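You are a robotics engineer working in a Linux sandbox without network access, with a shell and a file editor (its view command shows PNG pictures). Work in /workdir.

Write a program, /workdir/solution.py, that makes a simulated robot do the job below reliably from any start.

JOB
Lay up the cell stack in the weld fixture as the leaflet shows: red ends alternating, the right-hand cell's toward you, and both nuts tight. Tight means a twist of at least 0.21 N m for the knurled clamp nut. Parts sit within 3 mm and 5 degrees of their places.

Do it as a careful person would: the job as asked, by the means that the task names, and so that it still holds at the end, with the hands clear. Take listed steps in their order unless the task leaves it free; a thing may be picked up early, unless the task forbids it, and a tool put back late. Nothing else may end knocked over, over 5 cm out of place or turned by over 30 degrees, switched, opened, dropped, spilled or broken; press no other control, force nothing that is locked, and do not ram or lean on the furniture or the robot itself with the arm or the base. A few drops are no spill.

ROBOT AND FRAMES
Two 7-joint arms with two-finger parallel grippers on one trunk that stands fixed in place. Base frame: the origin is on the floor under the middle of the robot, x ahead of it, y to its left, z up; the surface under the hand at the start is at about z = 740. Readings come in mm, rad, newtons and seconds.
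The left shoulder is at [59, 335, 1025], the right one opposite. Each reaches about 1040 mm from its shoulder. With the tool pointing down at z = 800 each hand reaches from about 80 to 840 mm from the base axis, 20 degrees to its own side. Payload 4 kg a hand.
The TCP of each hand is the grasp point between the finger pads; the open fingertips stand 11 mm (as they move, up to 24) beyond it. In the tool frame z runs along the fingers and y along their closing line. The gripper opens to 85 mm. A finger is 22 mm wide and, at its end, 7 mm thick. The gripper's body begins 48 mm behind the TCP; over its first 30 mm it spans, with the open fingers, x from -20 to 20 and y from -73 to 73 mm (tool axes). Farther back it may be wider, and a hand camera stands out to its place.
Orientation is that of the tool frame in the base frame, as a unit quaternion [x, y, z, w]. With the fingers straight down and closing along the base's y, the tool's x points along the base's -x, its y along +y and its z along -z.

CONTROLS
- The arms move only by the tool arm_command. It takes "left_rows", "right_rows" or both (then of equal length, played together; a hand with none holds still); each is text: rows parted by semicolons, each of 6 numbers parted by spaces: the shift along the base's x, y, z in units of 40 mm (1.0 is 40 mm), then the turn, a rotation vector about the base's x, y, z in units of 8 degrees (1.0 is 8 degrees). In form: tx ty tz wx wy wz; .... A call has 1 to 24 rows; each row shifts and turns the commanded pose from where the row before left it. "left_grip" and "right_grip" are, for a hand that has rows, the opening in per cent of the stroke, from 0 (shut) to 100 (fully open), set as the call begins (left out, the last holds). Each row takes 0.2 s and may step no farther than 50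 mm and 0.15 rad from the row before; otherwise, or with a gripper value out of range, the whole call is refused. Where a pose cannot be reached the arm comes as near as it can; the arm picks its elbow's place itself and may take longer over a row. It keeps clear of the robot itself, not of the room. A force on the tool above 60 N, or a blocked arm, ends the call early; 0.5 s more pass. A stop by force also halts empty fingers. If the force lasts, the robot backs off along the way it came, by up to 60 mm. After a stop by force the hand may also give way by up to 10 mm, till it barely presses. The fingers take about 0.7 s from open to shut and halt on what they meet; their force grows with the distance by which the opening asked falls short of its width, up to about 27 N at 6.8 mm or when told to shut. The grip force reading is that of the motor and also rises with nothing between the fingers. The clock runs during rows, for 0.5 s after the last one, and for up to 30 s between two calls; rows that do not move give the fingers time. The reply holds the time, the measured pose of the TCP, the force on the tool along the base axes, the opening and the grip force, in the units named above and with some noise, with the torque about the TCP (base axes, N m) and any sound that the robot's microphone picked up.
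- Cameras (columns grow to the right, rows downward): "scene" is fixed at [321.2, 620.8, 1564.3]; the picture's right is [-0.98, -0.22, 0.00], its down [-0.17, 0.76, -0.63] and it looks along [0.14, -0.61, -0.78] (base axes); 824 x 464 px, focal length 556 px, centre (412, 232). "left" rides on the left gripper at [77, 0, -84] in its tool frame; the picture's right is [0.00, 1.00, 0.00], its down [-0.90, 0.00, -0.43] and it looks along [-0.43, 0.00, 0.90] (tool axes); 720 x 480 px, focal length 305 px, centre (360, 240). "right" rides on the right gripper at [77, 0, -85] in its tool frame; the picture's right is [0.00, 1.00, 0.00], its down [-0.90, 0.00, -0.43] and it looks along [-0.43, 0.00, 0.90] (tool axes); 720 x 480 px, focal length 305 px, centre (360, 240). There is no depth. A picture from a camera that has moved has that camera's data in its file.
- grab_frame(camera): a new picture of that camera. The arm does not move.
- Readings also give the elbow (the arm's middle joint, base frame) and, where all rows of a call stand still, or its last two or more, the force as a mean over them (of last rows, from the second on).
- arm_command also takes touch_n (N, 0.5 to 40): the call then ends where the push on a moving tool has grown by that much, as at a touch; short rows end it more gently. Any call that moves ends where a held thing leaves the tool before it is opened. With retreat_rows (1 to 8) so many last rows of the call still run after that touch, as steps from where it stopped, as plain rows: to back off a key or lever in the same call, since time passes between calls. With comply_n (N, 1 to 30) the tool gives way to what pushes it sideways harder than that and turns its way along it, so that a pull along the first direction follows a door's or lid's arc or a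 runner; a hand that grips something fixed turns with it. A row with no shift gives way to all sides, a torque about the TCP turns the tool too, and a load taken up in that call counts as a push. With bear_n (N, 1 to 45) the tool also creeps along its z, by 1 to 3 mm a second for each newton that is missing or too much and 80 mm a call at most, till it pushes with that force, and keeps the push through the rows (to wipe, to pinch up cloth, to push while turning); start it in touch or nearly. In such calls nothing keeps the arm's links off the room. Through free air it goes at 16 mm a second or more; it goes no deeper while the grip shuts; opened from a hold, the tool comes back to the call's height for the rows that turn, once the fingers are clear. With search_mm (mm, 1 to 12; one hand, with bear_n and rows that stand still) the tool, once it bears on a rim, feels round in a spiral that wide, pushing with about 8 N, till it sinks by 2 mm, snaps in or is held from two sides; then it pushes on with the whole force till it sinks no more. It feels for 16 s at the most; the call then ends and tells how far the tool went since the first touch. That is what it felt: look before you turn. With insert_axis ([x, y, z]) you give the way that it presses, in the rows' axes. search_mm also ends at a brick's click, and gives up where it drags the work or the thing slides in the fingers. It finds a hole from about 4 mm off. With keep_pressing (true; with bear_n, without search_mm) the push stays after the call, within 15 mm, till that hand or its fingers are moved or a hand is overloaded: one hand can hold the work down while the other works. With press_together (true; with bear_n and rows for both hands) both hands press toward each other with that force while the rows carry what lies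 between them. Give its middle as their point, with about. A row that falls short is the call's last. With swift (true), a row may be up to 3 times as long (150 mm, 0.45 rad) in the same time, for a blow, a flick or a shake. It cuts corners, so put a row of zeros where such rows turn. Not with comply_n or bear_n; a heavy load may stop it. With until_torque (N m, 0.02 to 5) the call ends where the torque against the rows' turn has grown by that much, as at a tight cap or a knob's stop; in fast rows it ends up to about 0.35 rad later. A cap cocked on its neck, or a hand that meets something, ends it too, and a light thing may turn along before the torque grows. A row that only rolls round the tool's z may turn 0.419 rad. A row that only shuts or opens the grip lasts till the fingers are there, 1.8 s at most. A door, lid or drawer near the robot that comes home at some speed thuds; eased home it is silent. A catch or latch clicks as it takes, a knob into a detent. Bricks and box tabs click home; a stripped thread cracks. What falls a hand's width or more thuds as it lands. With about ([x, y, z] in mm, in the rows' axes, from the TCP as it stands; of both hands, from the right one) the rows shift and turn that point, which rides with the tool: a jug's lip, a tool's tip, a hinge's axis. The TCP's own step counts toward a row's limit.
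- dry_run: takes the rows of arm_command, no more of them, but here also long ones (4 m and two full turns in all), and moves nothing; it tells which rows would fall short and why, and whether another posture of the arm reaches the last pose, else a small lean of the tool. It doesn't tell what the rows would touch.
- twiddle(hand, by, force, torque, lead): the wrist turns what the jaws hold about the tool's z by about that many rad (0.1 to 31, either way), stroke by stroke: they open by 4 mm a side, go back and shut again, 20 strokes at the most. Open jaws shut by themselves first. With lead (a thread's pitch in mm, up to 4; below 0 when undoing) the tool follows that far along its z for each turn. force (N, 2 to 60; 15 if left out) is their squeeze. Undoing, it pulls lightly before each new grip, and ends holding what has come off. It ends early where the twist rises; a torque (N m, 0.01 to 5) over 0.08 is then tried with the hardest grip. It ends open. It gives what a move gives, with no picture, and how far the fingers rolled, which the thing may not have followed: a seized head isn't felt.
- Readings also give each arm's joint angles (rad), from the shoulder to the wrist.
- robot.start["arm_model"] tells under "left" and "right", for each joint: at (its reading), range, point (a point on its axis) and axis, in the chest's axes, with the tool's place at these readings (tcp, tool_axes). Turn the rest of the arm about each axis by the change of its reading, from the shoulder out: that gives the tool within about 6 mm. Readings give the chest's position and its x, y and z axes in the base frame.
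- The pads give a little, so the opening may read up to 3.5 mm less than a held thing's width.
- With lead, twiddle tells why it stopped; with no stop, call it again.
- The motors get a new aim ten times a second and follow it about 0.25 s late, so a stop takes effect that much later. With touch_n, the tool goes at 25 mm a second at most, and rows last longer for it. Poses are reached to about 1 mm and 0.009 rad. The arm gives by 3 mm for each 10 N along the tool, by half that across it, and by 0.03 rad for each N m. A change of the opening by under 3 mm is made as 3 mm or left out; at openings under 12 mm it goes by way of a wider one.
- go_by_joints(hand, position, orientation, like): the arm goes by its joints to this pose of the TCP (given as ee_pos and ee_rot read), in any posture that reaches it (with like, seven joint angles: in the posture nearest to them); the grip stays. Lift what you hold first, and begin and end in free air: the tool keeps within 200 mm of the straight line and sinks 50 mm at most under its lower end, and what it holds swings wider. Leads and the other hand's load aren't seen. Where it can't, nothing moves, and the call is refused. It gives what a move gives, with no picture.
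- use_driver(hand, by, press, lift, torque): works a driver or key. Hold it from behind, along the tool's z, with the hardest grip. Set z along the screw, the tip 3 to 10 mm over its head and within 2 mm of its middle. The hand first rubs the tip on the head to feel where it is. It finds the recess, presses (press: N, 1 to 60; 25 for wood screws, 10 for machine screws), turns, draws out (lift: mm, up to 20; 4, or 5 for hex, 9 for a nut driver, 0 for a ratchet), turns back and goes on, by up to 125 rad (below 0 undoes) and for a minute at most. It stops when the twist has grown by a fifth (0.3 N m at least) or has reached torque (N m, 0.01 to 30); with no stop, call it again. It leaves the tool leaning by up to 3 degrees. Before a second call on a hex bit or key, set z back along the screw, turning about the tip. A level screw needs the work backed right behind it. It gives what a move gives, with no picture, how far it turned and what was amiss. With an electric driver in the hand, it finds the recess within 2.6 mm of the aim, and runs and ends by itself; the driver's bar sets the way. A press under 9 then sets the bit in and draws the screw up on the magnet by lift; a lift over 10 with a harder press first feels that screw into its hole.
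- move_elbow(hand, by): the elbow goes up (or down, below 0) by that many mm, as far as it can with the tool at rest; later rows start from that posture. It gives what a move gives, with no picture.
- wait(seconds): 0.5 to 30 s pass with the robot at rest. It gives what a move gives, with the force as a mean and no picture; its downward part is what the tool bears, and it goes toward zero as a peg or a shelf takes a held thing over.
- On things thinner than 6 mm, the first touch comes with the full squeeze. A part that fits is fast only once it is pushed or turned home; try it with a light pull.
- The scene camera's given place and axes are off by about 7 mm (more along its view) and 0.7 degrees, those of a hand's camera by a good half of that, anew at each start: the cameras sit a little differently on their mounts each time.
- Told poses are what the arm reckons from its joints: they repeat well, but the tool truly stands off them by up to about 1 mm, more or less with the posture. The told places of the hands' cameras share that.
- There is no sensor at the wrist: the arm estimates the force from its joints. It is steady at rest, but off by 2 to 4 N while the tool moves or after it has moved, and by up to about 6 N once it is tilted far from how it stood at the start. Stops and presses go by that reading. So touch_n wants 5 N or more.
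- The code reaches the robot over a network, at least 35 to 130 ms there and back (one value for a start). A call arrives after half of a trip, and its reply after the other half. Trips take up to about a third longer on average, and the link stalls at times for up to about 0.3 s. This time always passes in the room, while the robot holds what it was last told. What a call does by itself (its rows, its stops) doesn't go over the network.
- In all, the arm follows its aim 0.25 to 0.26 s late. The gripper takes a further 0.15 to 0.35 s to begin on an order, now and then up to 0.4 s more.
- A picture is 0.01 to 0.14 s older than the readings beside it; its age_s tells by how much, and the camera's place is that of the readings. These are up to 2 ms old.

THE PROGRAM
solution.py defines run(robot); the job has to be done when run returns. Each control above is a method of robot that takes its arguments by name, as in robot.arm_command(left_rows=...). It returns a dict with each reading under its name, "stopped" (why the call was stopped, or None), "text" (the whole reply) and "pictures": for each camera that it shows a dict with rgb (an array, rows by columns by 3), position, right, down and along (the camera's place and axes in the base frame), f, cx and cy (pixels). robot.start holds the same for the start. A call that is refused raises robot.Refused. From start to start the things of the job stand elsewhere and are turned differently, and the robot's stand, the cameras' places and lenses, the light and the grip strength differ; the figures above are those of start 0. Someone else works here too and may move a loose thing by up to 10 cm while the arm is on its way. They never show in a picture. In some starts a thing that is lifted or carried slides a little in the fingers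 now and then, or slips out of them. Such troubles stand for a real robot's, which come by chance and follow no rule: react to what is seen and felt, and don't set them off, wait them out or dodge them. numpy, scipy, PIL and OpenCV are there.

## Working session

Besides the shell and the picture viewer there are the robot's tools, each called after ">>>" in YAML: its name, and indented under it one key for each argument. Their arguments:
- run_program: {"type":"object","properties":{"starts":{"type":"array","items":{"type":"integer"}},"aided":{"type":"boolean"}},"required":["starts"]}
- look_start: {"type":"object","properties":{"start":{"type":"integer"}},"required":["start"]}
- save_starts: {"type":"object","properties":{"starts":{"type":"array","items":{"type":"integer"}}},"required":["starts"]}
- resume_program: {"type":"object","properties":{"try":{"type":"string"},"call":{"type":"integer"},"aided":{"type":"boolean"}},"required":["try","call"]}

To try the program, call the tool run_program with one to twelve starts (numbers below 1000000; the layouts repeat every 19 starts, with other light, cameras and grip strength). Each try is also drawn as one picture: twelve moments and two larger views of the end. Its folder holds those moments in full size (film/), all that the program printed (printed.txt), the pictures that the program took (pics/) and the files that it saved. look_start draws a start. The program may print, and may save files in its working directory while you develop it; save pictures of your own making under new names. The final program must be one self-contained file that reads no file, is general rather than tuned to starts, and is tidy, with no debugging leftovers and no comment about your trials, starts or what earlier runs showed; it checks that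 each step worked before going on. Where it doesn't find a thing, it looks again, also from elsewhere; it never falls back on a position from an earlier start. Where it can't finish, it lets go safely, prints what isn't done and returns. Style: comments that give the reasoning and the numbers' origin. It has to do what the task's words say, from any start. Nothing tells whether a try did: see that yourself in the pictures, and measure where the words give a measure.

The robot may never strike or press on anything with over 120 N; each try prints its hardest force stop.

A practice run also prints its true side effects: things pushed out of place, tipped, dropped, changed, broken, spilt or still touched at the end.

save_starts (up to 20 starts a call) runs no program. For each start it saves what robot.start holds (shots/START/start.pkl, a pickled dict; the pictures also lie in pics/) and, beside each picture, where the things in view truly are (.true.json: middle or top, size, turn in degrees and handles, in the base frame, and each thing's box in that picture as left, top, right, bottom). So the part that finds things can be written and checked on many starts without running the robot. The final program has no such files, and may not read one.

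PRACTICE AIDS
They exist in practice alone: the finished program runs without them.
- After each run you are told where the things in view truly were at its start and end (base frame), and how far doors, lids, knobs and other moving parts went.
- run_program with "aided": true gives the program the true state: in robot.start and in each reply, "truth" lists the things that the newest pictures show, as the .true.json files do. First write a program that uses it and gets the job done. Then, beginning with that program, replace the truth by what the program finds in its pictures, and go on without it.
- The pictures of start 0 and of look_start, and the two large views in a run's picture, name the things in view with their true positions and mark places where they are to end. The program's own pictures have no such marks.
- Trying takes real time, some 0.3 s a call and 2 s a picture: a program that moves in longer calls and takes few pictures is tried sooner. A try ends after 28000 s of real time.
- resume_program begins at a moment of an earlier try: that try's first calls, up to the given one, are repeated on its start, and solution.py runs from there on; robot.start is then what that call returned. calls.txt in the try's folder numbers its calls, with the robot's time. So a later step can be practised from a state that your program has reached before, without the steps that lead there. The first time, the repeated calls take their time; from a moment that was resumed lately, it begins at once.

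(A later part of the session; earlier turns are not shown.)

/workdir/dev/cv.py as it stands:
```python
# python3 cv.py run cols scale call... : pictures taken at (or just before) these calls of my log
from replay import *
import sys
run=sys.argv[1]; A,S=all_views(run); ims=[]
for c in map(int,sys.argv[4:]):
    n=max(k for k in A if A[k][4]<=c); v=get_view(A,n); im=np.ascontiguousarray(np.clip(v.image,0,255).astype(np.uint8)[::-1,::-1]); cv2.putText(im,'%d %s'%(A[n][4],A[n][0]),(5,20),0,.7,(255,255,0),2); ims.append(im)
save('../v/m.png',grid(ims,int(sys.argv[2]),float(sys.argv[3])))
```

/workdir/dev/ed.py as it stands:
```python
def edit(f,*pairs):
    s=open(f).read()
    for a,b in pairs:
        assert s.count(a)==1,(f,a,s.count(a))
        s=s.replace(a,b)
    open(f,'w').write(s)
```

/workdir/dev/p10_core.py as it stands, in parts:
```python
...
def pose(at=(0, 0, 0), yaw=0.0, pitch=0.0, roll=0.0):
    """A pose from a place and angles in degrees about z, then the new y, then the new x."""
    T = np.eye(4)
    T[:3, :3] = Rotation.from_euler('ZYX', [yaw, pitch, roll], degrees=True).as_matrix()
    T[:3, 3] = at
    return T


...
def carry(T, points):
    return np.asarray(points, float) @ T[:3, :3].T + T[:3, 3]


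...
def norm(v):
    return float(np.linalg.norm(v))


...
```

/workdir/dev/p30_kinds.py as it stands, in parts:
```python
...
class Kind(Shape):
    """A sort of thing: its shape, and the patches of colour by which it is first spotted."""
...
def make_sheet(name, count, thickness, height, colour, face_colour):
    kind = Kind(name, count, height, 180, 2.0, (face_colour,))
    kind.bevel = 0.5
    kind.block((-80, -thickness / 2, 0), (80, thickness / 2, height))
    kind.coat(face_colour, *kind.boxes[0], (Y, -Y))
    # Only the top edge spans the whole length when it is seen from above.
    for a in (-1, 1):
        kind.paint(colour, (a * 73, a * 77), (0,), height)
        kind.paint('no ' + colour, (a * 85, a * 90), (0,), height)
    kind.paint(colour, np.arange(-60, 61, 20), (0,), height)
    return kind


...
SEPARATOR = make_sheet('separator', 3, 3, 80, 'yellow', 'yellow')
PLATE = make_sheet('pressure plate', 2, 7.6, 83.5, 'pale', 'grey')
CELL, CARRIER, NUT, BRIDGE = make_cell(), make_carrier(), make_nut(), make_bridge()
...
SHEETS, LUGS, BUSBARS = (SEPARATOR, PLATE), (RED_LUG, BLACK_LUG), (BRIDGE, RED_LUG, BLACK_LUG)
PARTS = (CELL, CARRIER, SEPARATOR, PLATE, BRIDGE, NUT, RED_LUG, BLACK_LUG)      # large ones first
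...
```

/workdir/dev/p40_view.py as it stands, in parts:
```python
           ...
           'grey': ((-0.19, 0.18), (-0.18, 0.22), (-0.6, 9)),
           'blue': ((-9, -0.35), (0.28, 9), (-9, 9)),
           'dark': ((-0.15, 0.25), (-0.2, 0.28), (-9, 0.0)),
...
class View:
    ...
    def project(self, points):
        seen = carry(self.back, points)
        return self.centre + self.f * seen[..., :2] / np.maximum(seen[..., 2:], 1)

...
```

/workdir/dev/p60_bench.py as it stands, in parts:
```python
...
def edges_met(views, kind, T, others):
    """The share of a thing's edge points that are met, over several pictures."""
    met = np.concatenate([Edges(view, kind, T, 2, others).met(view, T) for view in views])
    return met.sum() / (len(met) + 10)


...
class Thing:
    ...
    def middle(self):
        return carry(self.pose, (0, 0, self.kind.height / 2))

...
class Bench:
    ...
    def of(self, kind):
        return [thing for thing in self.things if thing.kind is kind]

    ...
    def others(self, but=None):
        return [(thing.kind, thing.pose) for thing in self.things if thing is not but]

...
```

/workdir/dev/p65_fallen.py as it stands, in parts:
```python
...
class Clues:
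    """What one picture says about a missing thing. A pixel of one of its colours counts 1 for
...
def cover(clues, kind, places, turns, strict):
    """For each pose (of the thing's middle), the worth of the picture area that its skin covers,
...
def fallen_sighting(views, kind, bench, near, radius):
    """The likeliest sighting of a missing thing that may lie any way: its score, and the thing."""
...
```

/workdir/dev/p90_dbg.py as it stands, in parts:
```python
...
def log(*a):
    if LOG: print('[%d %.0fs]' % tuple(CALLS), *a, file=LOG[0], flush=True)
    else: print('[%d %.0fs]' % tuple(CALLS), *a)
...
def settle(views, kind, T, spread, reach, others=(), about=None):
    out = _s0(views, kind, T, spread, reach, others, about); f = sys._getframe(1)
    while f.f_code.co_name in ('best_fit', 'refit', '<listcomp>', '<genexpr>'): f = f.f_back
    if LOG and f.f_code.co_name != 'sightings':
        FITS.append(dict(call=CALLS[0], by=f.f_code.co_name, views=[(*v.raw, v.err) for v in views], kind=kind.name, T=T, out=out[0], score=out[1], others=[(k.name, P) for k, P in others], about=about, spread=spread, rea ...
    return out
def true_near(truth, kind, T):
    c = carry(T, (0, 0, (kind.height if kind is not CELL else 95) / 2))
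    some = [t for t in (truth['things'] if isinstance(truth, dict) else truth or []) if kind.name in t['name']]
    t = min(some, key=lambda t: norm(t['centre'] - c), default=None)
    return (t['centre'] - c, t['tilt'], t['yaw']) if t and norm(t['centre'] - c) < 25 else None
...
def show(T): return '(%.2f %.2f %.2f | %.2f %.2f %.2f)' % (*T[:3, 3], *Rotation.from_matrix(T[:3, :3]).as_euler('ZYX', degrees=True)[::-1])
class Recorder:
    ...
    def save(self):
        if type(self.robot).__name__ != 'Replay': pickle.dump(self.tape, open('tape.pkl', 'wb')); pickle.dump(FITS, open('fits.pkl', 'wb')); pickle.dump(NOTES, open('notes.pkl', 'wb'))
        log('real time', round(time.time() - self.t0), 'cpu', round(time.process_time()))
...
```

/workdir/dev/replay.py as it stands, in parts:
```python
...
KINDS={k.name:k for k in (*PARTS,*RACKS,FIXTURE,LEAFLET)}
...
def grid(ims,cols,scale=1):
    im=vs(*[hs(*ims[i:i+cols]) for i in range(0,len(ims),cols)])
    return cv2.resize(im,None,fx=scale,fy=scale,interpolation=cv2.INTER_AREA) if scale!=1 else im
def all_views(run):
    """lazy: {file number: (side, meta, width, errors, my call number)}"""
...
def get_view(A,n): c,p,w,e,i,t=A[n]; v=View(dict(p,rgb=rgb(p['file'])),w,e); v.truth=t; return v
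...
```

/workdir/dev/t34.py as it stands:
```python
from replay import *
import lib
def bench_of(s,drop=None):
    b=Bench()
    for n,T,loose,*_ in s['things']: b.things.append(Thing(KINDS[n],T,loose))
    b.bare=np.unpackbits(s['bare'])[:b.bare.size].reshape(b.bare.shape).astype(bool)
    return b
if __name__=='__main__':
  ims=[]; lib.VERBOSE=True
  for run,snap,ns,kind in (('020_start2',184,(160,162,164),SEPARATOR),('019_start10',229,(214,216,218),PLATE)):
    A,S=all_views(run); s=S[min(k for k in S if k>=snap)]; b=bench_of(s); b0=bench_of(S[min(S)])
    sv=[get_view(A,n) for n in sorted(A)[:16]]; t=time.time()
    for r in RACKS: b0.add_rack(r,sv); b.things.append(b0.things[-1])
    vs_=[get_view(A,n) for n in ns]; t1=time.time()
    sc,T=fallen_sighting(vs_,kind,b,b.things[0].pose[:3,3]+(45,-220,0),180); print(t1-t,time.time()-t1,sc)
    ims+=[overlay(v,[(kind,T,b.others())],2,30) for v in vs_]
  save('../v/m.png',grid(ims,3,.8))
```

```bash
cd /workdir/dev; cat t40.py; echo ------; cat t43.py; echo -----; cat t44.py; echo -----; cat mkresume.py resume_extra.py; echo ----; cat fall.py
```

```text
# offline planner test on fallen poses
from replay import *
import sys
def job_of(run,snap=None):
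    S=pickle.load(open(f'/workdir/runs/{run}/snaps.pkl','rb')); s=S[min(k for k in S if k>=(snap or 0))]
    class R: start=pickle.load(open(f'/workdir/runs/{run}/tape.pkl','rb'))[0][2]
    job=Job(R); restore(job,s); return job
def rest_on_floor(kind,T,z=740): return shifted(T,(z-bounds(solids([(kind,T)]))[0][:,2].min())*Z)
def report(job,thing,tag=''):
    t=time.time(); p=Planner(job.hands,job.bench,thing); place=next(q for q in job.places if q.kind is thing.kind and not q.move); t1=time.time()
    d=p.direct(place); i=p.indirect(place); m=min(d+i,key=lambda m:m.cost,default=None)
    print(tag,thing.kind.name[:9],show(inv(job.fixture.pose)@thing.pose@pose((0,0,thing.kind.height/2))),'picks',len(p.picks),'direct',len(d),'ind',len(i),'t %.1f %.1f'%(t1-t,time.time()-t1),
          '' if m is None else ('%s %.1f %s %s'%(m.hand.side,m.cost,'relay' if m.relay else 'direct' if m.place else 'stage',gshow(m.grasp))))
    return m
if __name__=='__main__':
    job=job_of('020_start4'); F=job.fixture.pose; rng=np.random.default_rng(1)
    for t in job.bench.things: print(t.kind.name,show(inv(F)@t.pose))
    for kind,rests in ((SEPARATOR,[pose(roll=90)]),(PLATE,[pose(roll=90)]),(CELL,[pose(roll=90)]),(NUT,[pose(roll=90)]),(RED_LUG,[pose(roll=100),pose(pitch=101)]),(BRIDGE,[pose(pitch=90),pose(roll=180),pose(roll=133)])):
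        thing=job.bench.loose(kind)[0]; old=thing.pose
        for rest in rests:
          for n in range(4):
            for _ in range(500):
                T=rest_on_floor(kind,F@pose((rng.uniform(-200,50),rng.uniform(-300,300),0),rng.uniform(0,360))@rest@pose((0,0,-kind.height/2)))
                if gap(solids([(kind,T)]),solids(job.bench.others(thing)))>10: break
            thing.pose=T; report(job,thing)
        thing.pose=old
------
# planner coverage on simulated falls
from t40 import *
from fall import scene
import warnings; warnings.simplefilter('ignore')
RUNS=['022_start%d'%s for s in (0,9,14,15,16,17)]
def setup(n,i):
    job=job_of(RUNS[i%6]); F=job.fixture.pose; st,(kind,A),place=scene(n); T=pickle.load(open(f'/workdir/v/falls{n}.pkl','rb'))[i]
    b=job.bench; b.things=[t for t in b.things if t.kind not in (*SHEETS,CELL)]
    for j,(k,P) in enumerate(st[3:]):
        b.things.append(Thing(k,F@P,j>=n))
        if j<n: job.places[j].move=True
    if kind in SHEETS and T[2,2]<0: T=T@pose((0,0,kind.height),roll=180)
    thing=Thing(kind,F@T)
    b.things=[t for t in b.things if t.kind in (*SHEETS,CELL,FIXTURE,*RACKS,LEAFLET) or gap(solids([(t.kind,t.pose)]),solids([(kind,thing.pose)]))>0]+[thing]
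    return job,thing
def draw(job,thing,txt,extra=(),s=1.1):
    F=inv(job.fixture.pose); c=carry(F,thing.middle); c[2]=30; im=np.full((250,330,3),255,np.uint8); V=pose(yaw=20,pitch=-55)[:3,:3]
    V=np.array([[-.25,-.97,0],[-.75,.2,-.63],[.61,-.16,-.78]]); faces=[]
    col={SEPARATOR:(230,200,60),PLATE:(170,170,180),CELL:(40,90,200),FIXTURE:(120,150,170)}
    for k,P,cc in [(t.kind,t.pose,(255,60,60) if t is thing else col.get(t.kind,(90,90,90))) for t in job.bench.things if t.kind is not LEAFLET]+list(extra):
        for m,ax,h in zip(*solids([(k,F@P)])):
            for i in range(3):
                for sg in(-1,1):
                    nn=ax[i]*sg
                    if nn@V[2]>=0: continue
                    j,l=(i+1)%3,(i+2)%3; nj,nl=int(h[j]/8)+1,int(h[l]/8)+1
                    for a in range(nj):
                        for b in range(nl):
                            q=np.array([m+nn*h[i]+ax[j]*h[j]*(2*(a+u)/nj-1)+ax[l]*h[l]*(2*(b+w)/nl-1) for u,w in((0,0),(1,0),(1,1),(0,1))]); q=(q-c)@V.T
                            if np.abs(q[0,:2]).max()<190: faces.append((q[:,2].mean(),q[:,:2]*s+(165,135),tuple(int(x*(.6+.4*abs(nn@unit((.3,.5,.8))))) for x in cc)))
    for _,q,cc in sorted(faces,key=lambda f:-f[0]): cv2.fillConvexPoly(im,np.round(q).astype(np.int32),cc)
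    cv2.putText(im,txt,(3,14),0,.45,(0,0,0),1); return im
def first_move(job,thing):
    p=Planner(job.hands,job.bench,thing); ms=[]
    for place in [q for q in job.places if q.kind is thing.kind and not q.move]:
        ms=p.direct(place)
        if not [m for m in ms if m.cost<AWKWARD]: ms+=p.indirect(place)
        if ms: break
    return p,min(ms,key=lambda m:m.cost,default=None)
if __name__=='__main__':
    res={}
    for n in map(int,sys.argv[1:]):
        for i in range(40):
            job,thing=setup(n,i); p,m=first_move(job,thing)
            res[n,i]='none' if m is None and not p.picks else 'picks only' if m is None else 'relay' if m.relay else 'direct' if m.place else m.grasp.use
        import collections; print(n,dict(collections.Counter(v for k,v in res.items() if k[0]==n)),flush=True)
        pickle.dump({k:v for k,v in res.items() if k[0]==n},open(f'/workdir/v/cover{n}.pkl','wb'))
-----
from t43 import *
ims=[]
for n in map(int,sys.argv[1:]):
    for (n,i),v in pickle.load(open(f'/workdir/v/cover{n}.pkl','rb')).items():
        if v in('none','picks only'): job,thing=setup(n,i); ims.append(draw(job,thing,'%d/%d %s t%.0f'%(n,i,v,tilt_of(thing.pose))))
save('../v/m.png',grid(ims[:30],6,.95))
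-----
# python3 mkresume.py run call [extra] -> builds solution.py that continues from that snapshot
import sys,pickle,base64,zlib,os,subprocess
name,call=sys.argv[1],int(sys.argv[2]); snapf=f'/workdir/runs/{name}/snaps.pkl'
if os.path.exists(snapf):
    S=pickle.load(open(snapf,'rb'))
    if call not in S: print('have',list(S)); sys.exit(1)
    s=S[call]
else:
    from replay import *
    job,_,ns=replay(name,call); s=state_of(job); pickle.dump({call:s},open(snapf,'wb'))
blob=base64.b64encode(zlib.compress(pickle.dumps(s))).decode()
open('resume_extra.py','w').write(f'''
import base64, zlib
_init = Job.__init__
def _resumed(job, robot):
    _init(job, robot); restore(job, pickle.loads(zlib.decompress(base64.b64decode("{blob}"))))
Job.__init__ = _resumed
''')
subprocess.run(['python3','build.py','resume_extra.py',*sys.argv[3:]])

import base64, zlib
_init = Job.__init__
def _resumed(job, robot):
    _init(job, robot); restore(job, pickle.loads(zlib.decompress(base64.b64decode("eJztmwtcFNUex2dZBFRyTXxQYqAlvrpm6U3xImeuZpabGpT2EmWBxeW6AsIioNlOIYjX7Yq4mKaFj7Tux0xKETVyxqzQUqi8PvKRa5D4hCXtsuS225nX7szOY3f9eOv2+fD34+7MOb/zn+/5n/85c2Y/AxZYPn80Qtli82BTkEGXnjEnx5xoHjzYFJqn1adGpaXnG3KztWZT74zceVkFw2enZGZrh8/L1RvSNdnZmgKzKXR2tjYlMyPHkJ2bYjCvMps6UUqzKTgjlZasMquRIvMERbJ5qTnBPFitUAeqA4vNumBTp1RDQZaWbBSQNsa8rISuV5oUseapU6dOdkKjPtSIwZy8bAI2z/7FaaezBcSsUubnzRkDEMYuXC2Pe3/zayhTjrM6phozagrnXK+aSbDnCM+stC5qKYrImhWYSYxE+DnYFJii1evNuiBdZ7Jzuq78roXJwO6YcH77BmlYZEDlxtlxaBIhysDClvoDq7v3djjzGvda62Q4H9FOSAIz4n9vTjx0Pc3DelDfmG9aBjmZcsDq2PqLH2iqj3ZJ/cM5w8xP1VfLcH6cfFA16+rzd5DT1C05NydZkx2VAidiujZbNl2/rikxlhxvAYnbFoQPCNmHzzzw0FTT1Sl4+oZlBmXly+il6IKRL4bsA4Ne3FEwD+rwkQPuGXLUAG7trR4UujGPyLwx883iHTEAuWvz5Ss9cvHDn9l6NsJ0eXRBbmxQP9+wS2jszjnaLE22xpApTywVaHY1kAq0x2pwBwKte+x2OCfGKpMOynC2pSj31EVN/8M5F68b3K9chnPJjle7Fg9MvoOcpm5Z2dqcHHjjicrSawza20qDpm+/bFwkg929bEbewUlpdxBbl3g7nGcCNWvOynDWjNtJvLvnyTvIaborOTs9dY42il4eZKO76+PPj107exwf0S3s/YfCmvG7T5we2i92GN7WPe69IzsKUPO+9w3Dw5pB4ROaa6Su6Jn+ofMT4kFK8St7Au+fjw5950hi6vx4PK+rIqL3/oHg8/yXDjngsrAAf3zi3B7+LAu6DDnOjZ8sym4MvAbGNTUP6H/le7xCUzbxnarp+Oi/TVqYGroQDYgofHbQle+BfV9mWAPUGQ9fjFjb+Az4aeWMrc8Va9CzC7uM3XJkPNAdaA3Z3PQSXtG/bb0dcoI1X+1M7n3nOBcv2ahv79WI20M/LXn08iV88IzZj2Xun44/cnXIogpVIdoroSFmzOVLoF/VFx/dgLpvZpxd1hyXhPc5a7k291AuWnbqREjh5EngwbIVD9z/72Q8JumV4F8gZ2/LgZi1vfxbZlP0mnlZURm5BtkMmKi6eZIcsbujvyoZbzXHtRzIerNmVDxQVP+w13xuEYru/rgSTC6NK50QXkXtD/YsHA6m/R1XLLLER6ye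SPQZll8B9XjkD4vuheXgfELo66S/EddVP9vv8yuyS+U439pfspy8/sasyaZDGav2/yP65LD88ong26UXy0/8vBCNTFMfmRFq2t+7V0waqTt3cnZ59NEnwPq2sF6jalKJlsp1sVCPp//lUDEsxz89dqCV5DzeI+iZaf7dwEKztalRWZl6bZQ+d45scLvXbdj5RvUV/OaQ0Q34+gsgx3b9nke3xOHl49NLH6zIRy+tG5UIy/FNhZtnrYK6nUqVM/qxJDD6bUzlOPgw2m/5P+8qCpwEVg1ZknUuaTYw6Vs33YLQj9fZ/zq3r1/Q3ZL1mpS5vmHvCFt7/MSJ43j9u29tebJnM/5e88TpDbun4X33lj3w3Dwjqq2p2T65ZzOYcvJE6XGou4JuL536dhz+wtaoa22LEtCt+2rXm5ZHgNPBzofzlsTjS2tvHiZj/d+Gqn4n/cMO1ms1aXqtfA4fObx2YCX03/+p8s9Gn3/VtYfdk1HXundzCcqU46yOqca2XRx4DBvr2pNhnhzUlz8PDlpTIFxxRW5oUwzR8Ky7KSD3Ye6D0MtiD0LjDdHyF+ywDuuwDuuwDuuwDrstC0fZo4Dp92JIQK8hrgIkykNrdPpmdgRR+Ch1WhEk2FetBUEifdVivuM6/cC1+4Frk8A9L1Jm4eAiKvflAHNg5GgJFy4MHnAVW5jvVq5fFy6GxNrdxYwDh5IjtbO4NoXzxg13Malpg6UqjtbG4jY1OVvq3cWkBv63cLUWFreiwom7ca3QgRWeYvyu0biOV4wODm4T2ROoQ/hdo3Hb252tDdwKSMdgs+ZgcRuanISKp8WgzsYdUhuLu6LCY/xs5KmFW2RhcdnZYXX1jnTi0TW6JQwzfYVXXTUkES8DWVw4vtQVHC5AzCnomoL1T+Pa4IeNqiHdWrm4NjYZqNlMjhO8zEEKivzgBdHKwaWyjBwDidQnGFwLpaXL7CpxLcbgYqSU6QiZBiLmYHAxFpe0C+JubTQuTcBOinpxrZXGpd0i4hrWCAVNgiDeFwka18YlkDI7F9eLWwaX4ATMC65TYXEHTMRIxEDOyiCHy0SUwqXjwK3FeVqMe5uweeBajVwpHVE2pOTqRw6WTWHABJOBiagLNyASXtbO3JL4S5gnLnAYHUZqFlEwNo+pz8W1O9vhPzLKgVTsLLyQ8HFvwPWwibptxFKxq5XBrYfLfQXEVcRYRIaah+sETqOdxA2qx0SG2gPXZlOSuKOdIkPtiYuRnYGnVpGh5uNaqMvaoUfCKy5OfVqR0XavuIwRCnwD5g2XMahSYN5wabMjRqvYROLj0gYXZjoZED6fKK6qlSxT2fh84rjgX2QhsPD5PHGN5yGuot2CBEBcjM/HwyU7pGxxWlX1CBKEKB0yuLfIoQLAScRayeyVxf2CdAuTDGmhCoFVBncNPLrPAqMLwZQQl2D52gS4dniiaGOGIYCLu0KICw+6hitYd25ce6QA9yw82oOq2MFy49LTk4ebhSCd4U3WtTK4oktflov7K6w7AnEsSlKNunEdiAC3GR4QSFcnQaqUGAdXKcCtpGiWQtx8RGHjJIM12BPXQXU/i8aNxDi49OaJi2ujo+q0wqUJKJSc3CUiPXHpdkonEY4orEgoJxmo3QgPl26ncqJjyEWvOycZFAJc6jAKtCMjoJKbDPSoCXDhJRrJxEECOMlgE0SXbtcJbgtIhyEc3DZBdOl2tQ5MSR3JTTW6XVDkL0gwdSQ31eh2I4yXEBWJIDrVori4CiX87kaFTm6qUZcMV5E7bwpXZqpR7RRIJPwe4xNuCEIuEDDj5VcGqh2qJAcricRt94YLceA54VN0EWAjQURwKSPopZtpZ2TcCXAp4+AGQBzGnWd0KbPzc5d154lLmZWD2+uJSNaBO3c5hrmjG3yecBWL4TrcuCHcvYoYrs2Ne4u7J7aK4FpcuOQzCeBEUhKXfgiS2BN74DJLsazZvG5yBbg+GeZtQ+w2h0duyNn/DjfSV6l/uN72724j/MD142cRu9fHDbdZ/Yiuf7jAV+nvgmuNYCZ5kOeMpIwXXWIE4rZIT6mdlwwIwdEaPbU8XLuSIxV2g48bytF6w+3uBy7qO65CFhfj4XKkQlwHH5erFeDa+LhcE+BaeLhc6f8DLvhz4Ro9tX9CXCu79HrBJbEwdoTkcckfTG0uL/K4HE9Gb7gEt84rLqdOCpeHxtRJ4XpKyToJXLtAK41r9ZT6g6v8fXA5txrMd1xBz6Sj6xBIpXEJoVYqukICSVybUCqJaxHRSuGK0EriikilcIVDJo0r1jUpXJGISSYDIZRKJoM4Li+STnlcbua5NouYiNbITyeVjFuFRzmQcSuBK+aWwiWEuGJSKvJCXLFxoHC5QwGk5g7jh+tEOnNpPwJcsQxDJKIrLlV41ABp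AjK6mEdT8dAi7K2F21QKVmAqaa++GPkam6mTTpORSv+RkPCVu9Ai6oW7JPvi9fiXrynRBXkDdoWbFMSoobFvRlSHo7PSUEPV0ZPgl/YPVtalV+N94mr3Pp24C39Q9WPwoQuNYJx+SNHux7eCqcSpZcWX64EAYeaKuFuVP1Iv1AmvrqSvHo5Ujj+zetsFHMnvrRyz5gxAUiuLvt/biFOtAk1BOSkavSbbvIp64Y77l0e6nsLX7SaEUH9QkFKMmouhSu41w4jesQnVKxvxmKfrN2UWXgL2bmEfzq1cTf3Kg2wwoGw5owNXdm44PKrLuhq6awVE8MyeI6O3bqzhd9lKvwquK0XlR4d+zZB8T1ZyWPpeuN5cfagVf+Hq2qHbvrLgp7YnnM387ifcUDq806yuFvDsk33nnqqtBdpz351Z8FkdcH6bOf7THg0gb6hz6OnPPwQfxZccS991Gkcqozacm3wSR3KmrE7MuASQn8ff74xGCC/DYlqYUzbiOo4QVccDl18GyPM9ZiZsuUkPS53uGz8irUvPwVJ/bcFn5adVDHsDxYvK1a8P+s9aUPrs6m5NFYXozD4569t10/CHDqrGfeBoAVUq87mWF8rwKZr+B3ffE0+sHJuo3P31WnxkZv9NtbPK8H3lq8+F2VvwsYljPgl74HUfI02+zZmbU2BWK0xBWXpNipaaFuogdbA6RN1F3RkCKyF2wFTGoB5mnt6sRnKH/wYUXTqW"))))
Job.__init__ = _resumed
----
# rough rigid-body drops of one box among my measured shapes -> plausible fallen poses (fixture frame, z from the mat)
from lib import *
import sys
def scene(n):
    """what stands when the n-th thing (0..8) is carried: list of (kind, pose), and from/to"""
    P=[p for s in make_steps() for p in s]; sr=pose((45.6,-260.2,0)); cr=pose((35.4,270,0))
    src=[(SEPARATOR,sr@pose((0,y,5))) for y in (40,0,-40)]+[(PLATE,sr@pose((0,y,5))) for y in (80,-80)]+[(CELL,cr@pose((0,y,5))) for y in (-87,-29,29,87)]
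    return [(FIXTURE,np.eye(4)),(RACKS[0],sr),(RACKS[1],cr)]+[(p.kind,p.pose) for p in P[:n]]+src[n+1:],src[n],P[n]
def drops(n,N,seed=0):
    rng=np.random.default_rng(seed); st,(kind,A),place=scene(n); c,ax,h=solids(st); lo,hi=bounds((c,ax,h)); c=(lo+hi)/2; h=(hi-lo)/2
    H=(kind.boxes[0][1]-kind.boxes[0][0])/2
    def edge_pts(c,h,step,top=False):
        out=[]
        for i in range(3):
            j,k=(i+1)%3,(i+2)%3
            for sj in(-1,1):
                for sk in(-1,1):
                    t=np.linspace(-h[i],h[i],2+int(2*h[i]/step)); p=np.zeros((len(t),3)); p[:,i]=t; p[:,j]=sj*h[j]; p[:,k]=sk*h[k]; out.append(p[p[:,2]>-h[2]+.01] if top else p)
        return np.unique(np.concatenate(out),axis=0)+c
    Pm=edge_pts(0,H,7).astype(np.float32); S=np.concatenate([edge_pts(a,b,9,True) for a,b in zip(c,h)]); S=S[S[:,2]>4]
    S=S[~(np.abs(S[:,None]-c)<h-.1).all(2).any(1)].astype(np.float32)
    # start: anywhere along lift, carry and the descent
    x=np.zeros((N,3)); v=np.zeros((N,3)); R=np.zeros((N,3,3))
    for i in range(N):
        u=rng.uniform(); turn=rng.choice([0,0,0,180,-180]) if kind is not CELL else rng.choice([0,180])
        a,b=A[:3,3],place.pose[:3,3]
        if u<.25: p=np.r_[a[:2],rng.uniform(20,150)]; yaw=0; v[i,2]=100
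        elif u<.85: s=rng.uniform(); p=np.r_[a[:2]+(b-a)[:2]*s,150]; yaw=turn*s; v[i,:2]=unit((b-a)[:2])*(160 if not turn else 70)
        else: p=np.r_[b[:2],rng.uniform(75 if kind is not CELL else 105,150)]; yaw=0
        x[i]=p+H[2]*Z+rng.normal(0,(4,1.5,0)); R[i]=pose(yaw=yaw+rng.normal(0,1),pitch=rng.normal(0,4),roll=rng.normal(0,1.5))[:3,:3]
    w=rng.normal(0,.5,(N,3)); Iinv=3/np.array([H[1]**2+H[2]**2,H[0]**2+H[2]**2,H[0]**2+H[1]**2]); dt=1e-3; mu=rng.uniform(.35,.8,N)
    c32,h32=c.astype(np.float32),h.astype(np.float32); act=np.arange(N); calm=np.zeros(N)
    for step in range(2500):
        act=np.flatnonzero(calm<120)
        if not len(act): break
        v[act,2]=np.maximum(v[act,2]-9810*dt,-1200)
        Ra,xa=R[act].astype(np.float32),x[act].astype(np.float32); pts=Pm@Ra.transpose(0,2,1)+xa[:,None]; B,Pp,Nn,D=[],[],[],[]
        i,j=np.nonzero(pts[...,2]<0); B.append(i); Pp.append(pts[i,j]); Nn.append(np.tile(Z,(len(i),1))); D.append(-pts[i,j,2])
        l,u=pts.min(1),pts.max(1); bi,bk=np.nonzero(((l[:,None]<hi)&(u[:,None]>lo)).all(2))
        if len(bi):
            d=pts[bi]-c32[bk,None]; pen=h32[bk,None]-np.abs(d); m,j=np.nonzero((pen>0).all(2)); pen=pen[m,j]; d=d[m,j]; pen[d[:,2]<0,2]=99; k=pen.argmin(1); r=np.arange(len(m))
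            B.append(bi[m]); Pp.append(pts[bi[m],j]); Nn.append(np.eye(3)[k]*np.sign(d[r,k])[:,None]); D.append(pen[r,k])
        d=(S[None]-xa[:,None])@Ra; pen=H.astype(np.float32)-np.abs(d); i,j=np.nonzero((pen>0).all(2)); pen=pen[i,j]; d=d[i,j]; k=pen.argmin(1); r=np.arange(len(i))
        B.append(i); Pp.append(S[j]); Nn.append(-Ra[i,:,k]*np.sign(d[r,k])[:,None]); D.append(pen[r,k])
        B,Pp,Nn,D=map(np.concatenate,(B,Pp,Nn,D)); B=act[B]
        if len(B):
            r=Pp-x[B]; Iw=(R*Iinv)@R.transpose(0,2,1); cnt=np.bincount(B,minlength=N)[B]; rn=np.cross(r,Nn); kn=(1+np.einsum('ci,cij,cj->c',rn,Iw[B],rn))*cnt; kt=(1+(r**2).sum(1)*Iinv.max()*.6)*cnt
            ln=np.zeros(len(B)); lt=np.zeros((len(B),3)); bias=np.minimum(np.maximum(D-.1,0)*.15/dt,60)
            for it in range(10):
                vp=v[B]+np.cross(w[B],r); vn=(vp*Nn).sum(1); new=np.maximum(ln+1.6*(bias-vn)/kn,0); nt=lt-1.6*(vp-vn[:,None]*Nn)/kt[:,None]
                nt*=np.minimum(1,mu[B]*new/(np.linalg.norm(nt,axis=1)+1e-9))[:,None]; J=(new-ln)[:,None]*Nn+nt-lt; ln,lt=new,nt; M=np.cross(r,J)
                v+=np.stack([np.bincount(B,J[:,q],N) for q in range(3)],1); w+=np.einsum('nij,nj->ni',Iw,np.stack([np.bincount(B,M[:,q],N) for q in range(3)],1))
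        x[act]+=v[act]*dt; R[act]=Rotation.from_rotvec(w[act]*dt).as_matrix()@R[act]
        calm=np.where((np.linalg.norm(v,axis=1)<12)&(np.linalg.norm(w,axis=1)<.12),calm+1,0)
    out=np.tile(np.eye(4),(N,1,1)); out[:,:3,:3]=R; out[:,:3,3]=x
    return out@pose((0,0,-H[2]))
if __name__=='__main__':
    for n in map(int,sys.argv[1:]):
        t=time.time(); T=drops(n,40,n); pickle.dump(T,open(f'/workdir/v/falls{n}.pkl','wb')); print(n,round(time.time()-t),'s',sorted(round(tilt_of(P)) for P in T))
```

```bash
cd /workdir/dev; python3 - <<'E'
from ed import edit
edit('p90_dbg.py',("others=[(k.name, P) for k, P in others]","others=[(getattr(k, 'name', ''), P) for k, P in others]"))
E
python3 cv.py 022_start14 4 0.5 144 177 186 235 254 263 305 363; grep -n "sighting" ../runs/022_start14/log.txt | cut -c1-260
```

```text
41:[84 192s]   sighting separator [ 590.91 -131.65  740.  ] 0.54 (617.70 -167.24 756.72 | -68.28 -6.06 -179.43) TRUTH (array([-0.63,  0.39,  1.57]), 69, -105.0)
42:[93 223s]   sighting separator [ 619.63 -204.39  740.  ] 0.52 (617.79 -167.16 756.58 | 68.20 6.38 0.67) TRUTH (array([-0.88,  0.27,  1.65]), 69, -105.0)
51:[117 281s]   sighting separator [512.39 -64.05 740.  ] 0.53 (564.63 -106.04 753.76 | -55.90 -0.09 64.59) TRUTH (array([-0.69, -0.14,  0.81]), 56, -25.0)
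62:[144 352s]   sighting pressure plate [583.29  -0.   740.  ] 0.1 (570.92 25.89 779.13 | -29.88 19.34 -178.18) TRUTH (array([ 12.4 ,   4.28, -20.29]), 24, -76.0)
63:[177 451s]   sighting pressure plate [638.  28. 740.] 0.3 (568.25 27.16 753.46 | -23.57 -0.16 -165.68) TRUTH (array([-0.49, -2.01,  1.27]), 24, -76.0)
64:[186 486s]   sighting pressure plate [572.49  11.01 740.  ] 0.28 (568.33 27.29 753.53 | -23.77 -0.01 -165.65) TRUTH (array([-0.5 , -1.99,  1.26]), 24, -76.0)
65:[195 522s]   sighting pressure plate [ 714. -108.  740.] 0.1 (735.20 -49.23 794.90 | -32.18 -4.64 -81.30) TRUTH [([572.0, 9.0, 793.0], 24, -76.0), ([592.0, -405.0, 788.0], 0, -90.0)]
66:[204 557s]   sighting pressure plate [450. -40. 740.] 0.11 (644.52 15.90 826.52 | -52.28 42.41 153.86) TRUTH [([572.0, 9.0, 793.0], 24, -76.0), ([592.0, -405.0, 788.0], 0, -90.0)]
67:[235 643s]   sighting pressure plate [638.  28. 740.] 0.32 (568.18 27.10 753.41 | 23.69 0.06 14.35) TRUTH (array([-0.37, -1.86,  1.36]), 24, -76.0)
74:[254 701s]   sighting pressure plate [573.92   6.45 740.  ] 0.3 (566.02 26.00 753.49 | 24.11 -0.22 14.43) TRUTH (array([-1.13, -0.45,  1.4 ]), 24, -75.0)
75:[263 735s]   sighting pressure plate [570.13   9.45 740.  ] 0.1 (548.01 24.29 752.16 | 25.72 0.60 17.90) TRUTH (array([15.04,  1.83,  3.23]), 24, -75.0)
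76:[296 832s]   sighting pressure plate [634.  28. 740.] 0.29 (565.71 26.77 753.74 | -24.17 0.05 -165.49) TRUTH (array([-0.95, -1.22,  1.17]), 24, -75.0)
77:[305 868s]   sighting pressure plate [569.95  10.22 740.  ] 0 (0.00 0.00 0.00 | 0.00 0.00 0.00) TRUTH [([569.0, 9.0, 793.0], 24, -75.0), ([592.0, -405.0, 788.0], 0, -90.0)]
78:[314 900s]   sighting pressure plate [450. -68. 740.] 0.1 (618.12 26.50 793.85 | 24.39 -33.71 6.32) TRUTH [([569.0, 9.0, 793.0], 24, -75.0), ([592.0, -405.0, 788.0], 0, -90.0)]
79:[323 934s]   sighting pressure plate [ 714. -112.  740.] 0.12 (733.71 -139.38 826.38 | 30.31 72.72 124.81) TRUTH [([569.0, 9.0, 793.0], 24, -75.0), ([592.0, -405.0, 788.0], 0, -90.0)]
80:[354 1022s]   sighting pressure plate [634.  28. 740.] 0.27 (565.44 27.04 753.51 | -24.39 0.02 -165.33) TRUTH (array([-0.79, -1.36,  1.47]), 24, -75.0)
81:[363 1057s]   sighting pressure plate [569.79  10.36 740.  ] 0 (0.00 0.00 0.00 | 0.00 0.00 0.00) TRUTH [([569.0, 9.0, 793.0], 24, -75.0), ([592.0, -405.0, 788.0], 0, -90.0)]
82:[372 1091s]   sighting pressure plate [522. 300. 740.] 0.09 (557.35 54.28 852.67 | 8.59 -2.83 -145.95) TRUTH [([569.0, 9.0, 793.0], 24, -75.0), ([592.0, -405.0, 788.0], 0, -90.0)]
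83:[382 1122s]   sighting pressure plate [ 394. -344.  740.] 0.11 (526.22 -154.88 861.53 | 22.24 28.15 -24.55) TRUTH [([569.0, 9.0, 793.0], 24, -75.0), ([592.0, -405.0, 788.0], 0, -90.0)]
93:[405 1175s]   sighting pressure plate [ 591.6 -405.   740. ] 0.53 (592.51 -416.90 775.03 | 44.76 0.09 179.90) TRUTH (array([0.49, 0.51, 1.33]), 45, -90.0)
99:[424 1226s]   sighting separator [ 592.49 -363.9   740.  ] 0.49 (586.16 -408.37 744.68 | -14.66 -0.20 -0.08) TRUTH (array([-0.04,  0.24,  1.63]), 15, -90.0)
100:[433 1259s]   sighting pressure plate [ 592.9  -387.91  740.  ] 0.49 (589.72 -491.83 741.38 | -62.28 0.01 -0.19) TRUTH (array([ 0.15, -0.12,  1.2 ]), 63, -90.0)
102:[442 1302s]   sighting separator [ 586.04 -398.24  740.  ] 0.52 (586.14 -408.62 744.79 | -14.69 -0.16 -0.05) TRUTH (array([-0.04,  0.48,  1.52]), 15, -90.0)
320:[815 1741s]   sighting separator [547.74 -64.39 740.  ] 0 (0.00 0.00 0.00 | 0.00 0.00 0.00) TRUTH [([619.0, -202.0, 768.0], 72, -90.0), ([528.0, -94.0, 776.0], 58, -20.0), ([542.0, -98.0, 784.0], 85, -20.0)]
321:[848 1848s]   sighting separator [530. -80. 740.] 0 (0.00 0.00 0.00 | 0.00 0.00 0.00) TRUTH [([619.0, -202.0, 768.0], 72, -90.0), ([528.0, -94.0, 776.0], 58, -20.0), ([542.0, -98.0, 784.0], 85, -20.0)]
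322:[858 1887s]   sighting separator [ 614. -204.  740.] 0 (0.00 0.00 0.00 | 0.00 0.00 0.00) TRUTH [([619.0, -202.0, 768.0], 72, -90.0), ([528.0, -94.0, 776.0], 58, -20.0), ([542.0, -98.0, 784.0], 85, -20.0)]
323:[868 1926s]   sighting separator [474. 616. 740.] 0 (0.00 0.00 0.00 | 0.00 0.00 0.00) TRUTH [([619.0, -202.0, 768.0], 72, -90.0), ([528.0, -94.0, 776.0], 58, -20.0), ([542.0, -98.0, 784.0], 85, -20.0)]
324:[900 2017s]   sighting separator [ 662. -200.  740.] 0.05 (535.77 -162.33 753.03 | 78.71 -5.19 112.08) TRUTH [([619.0, -202.0, 768.0], 72, -90.0), ([528.0, -94.0, 776.0], 58, -20.0), ([542.0, -98.0, 784.0], 85, -20.0)]
325:[909 2052s]   sighting separator [538. -72. 740.] 0 (0.00 0.00 0.00 | 0.00 0.00 0.00) TRUTH [([619.0, -202.0, 768.0], 72, -90.0), ([528.0, -94.0, 776.0], 58, -20.0), ([542.0, -98.0, 784.0], 85, -20.0)]
326:[918 2088s]   sighting separator [ 542. -192.  740.] 0.08 (535.96 -159.98 754.65 | 85.83 -9.99 108.04) TRUTH [([619.0, -202.0, 768.0], 72, -90.0), ([528.0, -94.0, 776.0], 58, -20.0), ([542.0, -98.0, 784.0], 85, -20.0)]
```

View /workdir/v/m.png

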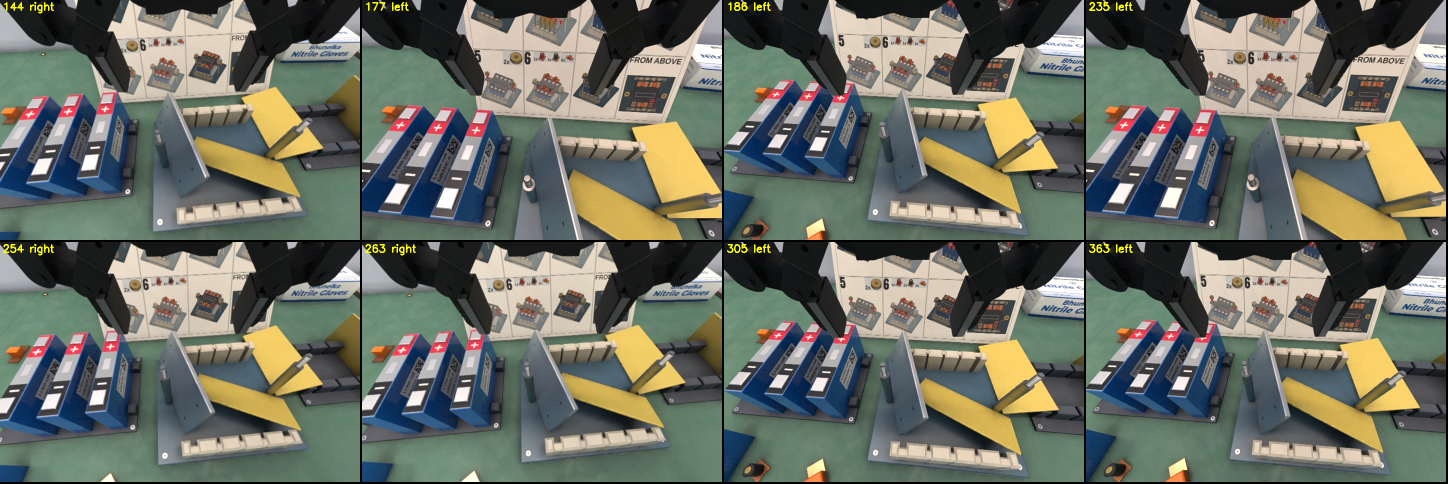

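```bash
cd /workdir/dev; cat > t45.py <<'E'
# finder test on recorded search rounds: python3 t45.py [filter]
from t34 import *
import re,sys,lib
def cases(run):
    A,S=all_views(run)
    for l in open(f'/workdir/runs/{run}/log.txt'):
        m=re.match(r'\[(\d+) \d+s\]\s+sighting ([a-z ]+) \[([^\]]*)\] (\S+)',l)
        if m: yield A,S,int(m[1]),KINDS[m[2]],np.array(m[3].split(),float),m[4]
def bench_at(S,c):
    s=S[max(k for k in S if k<=c)]; return bench_of(s)
if __name__=='__main__':
    ims=[]
    for run in sys.argv[2:]:
        for A,S,c,kind,near,old in cases(run):
            if sys.argv[1] not in kind.name+' all' or c>450: continue
            ns=[n for n in sorted(A) if A[n][4]<=c][-4:]; vs_=[get_view(A,n) for n in ns]; b=bench_at(S,c)
            tr=[t for t in (vs_[-1].truth['things'] if isinstance(vs_[-1].truth,dict) else vs_[-1].truth or [])]
            for t in list(b.things):
                if t.kind in PARTS and t.kind is kind and not true_near(tr,kind,t.pose) or t.kind is kind and t.fallen and norm(t.middle[:2]-near[:2])<60: b.things.remove(t)
            t0=time.time(); sc,th=fallen_sighting(vs_,kind,b,near,180)
            print(run,c,kind.name,near[:2],'old',old,'new %.2f'%sc,show(th.pose),true_near(tr,kind,th.pose),'%.0fs'%(time.time()-t0),flush=True)
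E
python3 - <<'E'
from ed import edit
edit('p40_view.py',("           'blue': (","           'steel': ((-0.55, 0.18), (-0.18, 0.45), (-9, 9)),\n           'blue': ("))
edit('p30_kinds.py',("kind = Kind(name, count, height, 180, 2.0, (face_colour,))","kind = Kind(name, count, height, 180, 2.0, tuple(dict.fromkeys((colour, face_colour))))"),
("'pale', 'grey')","'pale', 'steel')"))
E
python3 t45.py plate 022_start14
```

```text
022_start14 144 pressure plate [583.29  -0.  ] old 0.1 new 0.00 (0.00 0.00 0.00 | 0.00 0.00 0.00) None 10s
022_start14 177 pressure plate [638.  28.] old 0.3 new 0.00 (0.00 0.00 0.00 | 0.00 0.00 0.00) None 10s
022_start14 186 pressure plate [572.49  11.01] old 0.28 new 0.00 (0.00 0.00 0.00 | 0.00 0.00 0.00) None 9s
022_start14 195 pressure plate [ 714. -108.] old 0.1 new 0.14 (739.45 -105.80 801.93 | 35.17 -6.70 78.55) None 8s
022_start14 204 pressure plate [450. -40.] old 0.11 new 0.00 (0.00 0.00 0.00 | 0.00 0.00 0.00) None 9s
022_start14 235 pressure plate [638.  28.] old 0.32 new 0.00 (0.00 0.00 0.00 | 0.00 0.00 0.00) None 10s
022_start14 254 pressure plate [573.92   6.45] old 0.3 new 0.00 (0.00 0.00 0.00 | 0.00 0.00 0.00) None 8s
022_start14 263 pressure plate [570.13   9.45] old 0.1 new 0.00 (0.00 0.00 0.00 | 0.00 0.00 0.00) None 10s
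022_start14 296 pressure plate [634.  28.] old 0.29 new 0.00 (0.00 0.00 0.00 | 0.00 0.00 0.00) None 10s
022_start14 305 pressure plate [569.95  10.22] old 0 new 0.00 (0.00 0.00 0.00 | 0.00 0.00 0.00) None 9s
022_start14 314 pressure plate [450. -68.] old 0.1 new 0.00 (0.00 0.00 0.00 | 0.00 0.00 0.00) None 8s
022_start14 323 pressure plate [ 714. -112.] old 0.12 new 0.19 (740.06 -126.61 796.72 | -31.55 -5.75 -94.54) None 10s
022_start14 354 pressure plate [634.  28.] old 0.27 new 0.00 (0.00 0.00 0.00 | 0.00 0.00 0.00) None 10s
022_start14 363 pressure plate [569.79  10.36] old 0 new 0.00 (0.00 0.00 0.00 | 0.00 0.00 0.00) None 8s
022_start14 372 pressure plate [522. 300.] old 0.09 new 0.05 (363.51 311.48 828.37 | -80.58 1.03 135.39) None 9s
022_start14 382 pressure plate [ 394. -344.] old 0.11 new 0.05 (353.38 -428.90 764.53 | 85.19 -13.12 -106.24) None 10s
022_start14 405 pressure plate [ 591.6 -405. ] old 0.53 new 0.55 (592.50 -416.90 775.03 | 44.76 0.09 179.90) (array([0.49, 0.51, 1.33]), 45, -90.0) 10s
022_start14 433 pressure plate [ 592.9  -387.91] old 0.49 new 0.12 (457.36 -421.64 747.71 | 52.01 0.84 -91.12) None 9s
```

```bash
cd /workdir/dev; cat > t46.py <<'E'
from t45 import *
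ims=[]
TR={144:pose((568.25,27.16,753.46),-165.68,-.16,-23.57),433:pose((589.72,-491.83,741.38),-.19,0,-62.28)}
for A,S,c,kind,near,old in cases('022_start14'):
    if c not in TR: continue
    ns=[n for n in sorted(A) if A[n][4]<=c][-4:]; vs_=[get_view(A,n) for n in ns]; b=bench_at(S,c)
    for t in b.of(kind):
        if norm(t.middle[:2]-near[:2])<90 or t.loose and c==144 and t.pose[1,3]>-380: b.things.remove(t)
    print([(t.kind.name,show(t.pose)) for t in b.things if t.kind in SHEETS])
    cl=[Clues(v,kind.colours,b) for v in vs_]; T=TR[c]
    for st in (.5,1,3): print(c,st,cover(cl,kind,carry(T,[(0,0,kind.height/2)]),Rotation.from_matrix(T[None,:3,:3]),st), edges_met(vs_,kind,T,b.others()))
    for v,k in zip(vs_,cl):
        p=v.project(carry(T,(0,0,40))).astype(int); sl=(slice(max(p[1]-110,0),p[1]+110),slice(max(p[0]-130,0),p[0]+130))
        w=np.uint8(np.clip(np.stack([k.worth[0],k.worth[-1],k.worth[-1]],-1)*127+127,0,255))
        ims.append(vs(np.uint8(np.clip(v.image,0,255))[sl][::-1,::-1],w[sl][::-1,::-1]))
save('../v/m.png',grid(ims,4,1.2))
E
python3 t46.py
```

```text
[('separator', '(592.66 -365.32 744.17 | -2.03 -0.26 -0.24)'), ('pressure plate', '(592.40 -405.11 744.03 | -0.09 0.25 -0.11)'), ('separator', '(617.79 -167.16 756.58 | 68.20 6.38 0.67)'), ('separator', '(564.63 -106.04 753.76 | -55.90 -0.09 64.59)')]
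144 0.5 [0.12] 0.46281418712472533
144 1 [0.12] 0.46281418712472533
144 3 [0.12] 0.46281418712472533
[]
433 0.5 [0.23] 0.6676297440759901
433 1 [0.16] 0.6676297440759901
433 3 [-0.09] 0.6676297440759901
```

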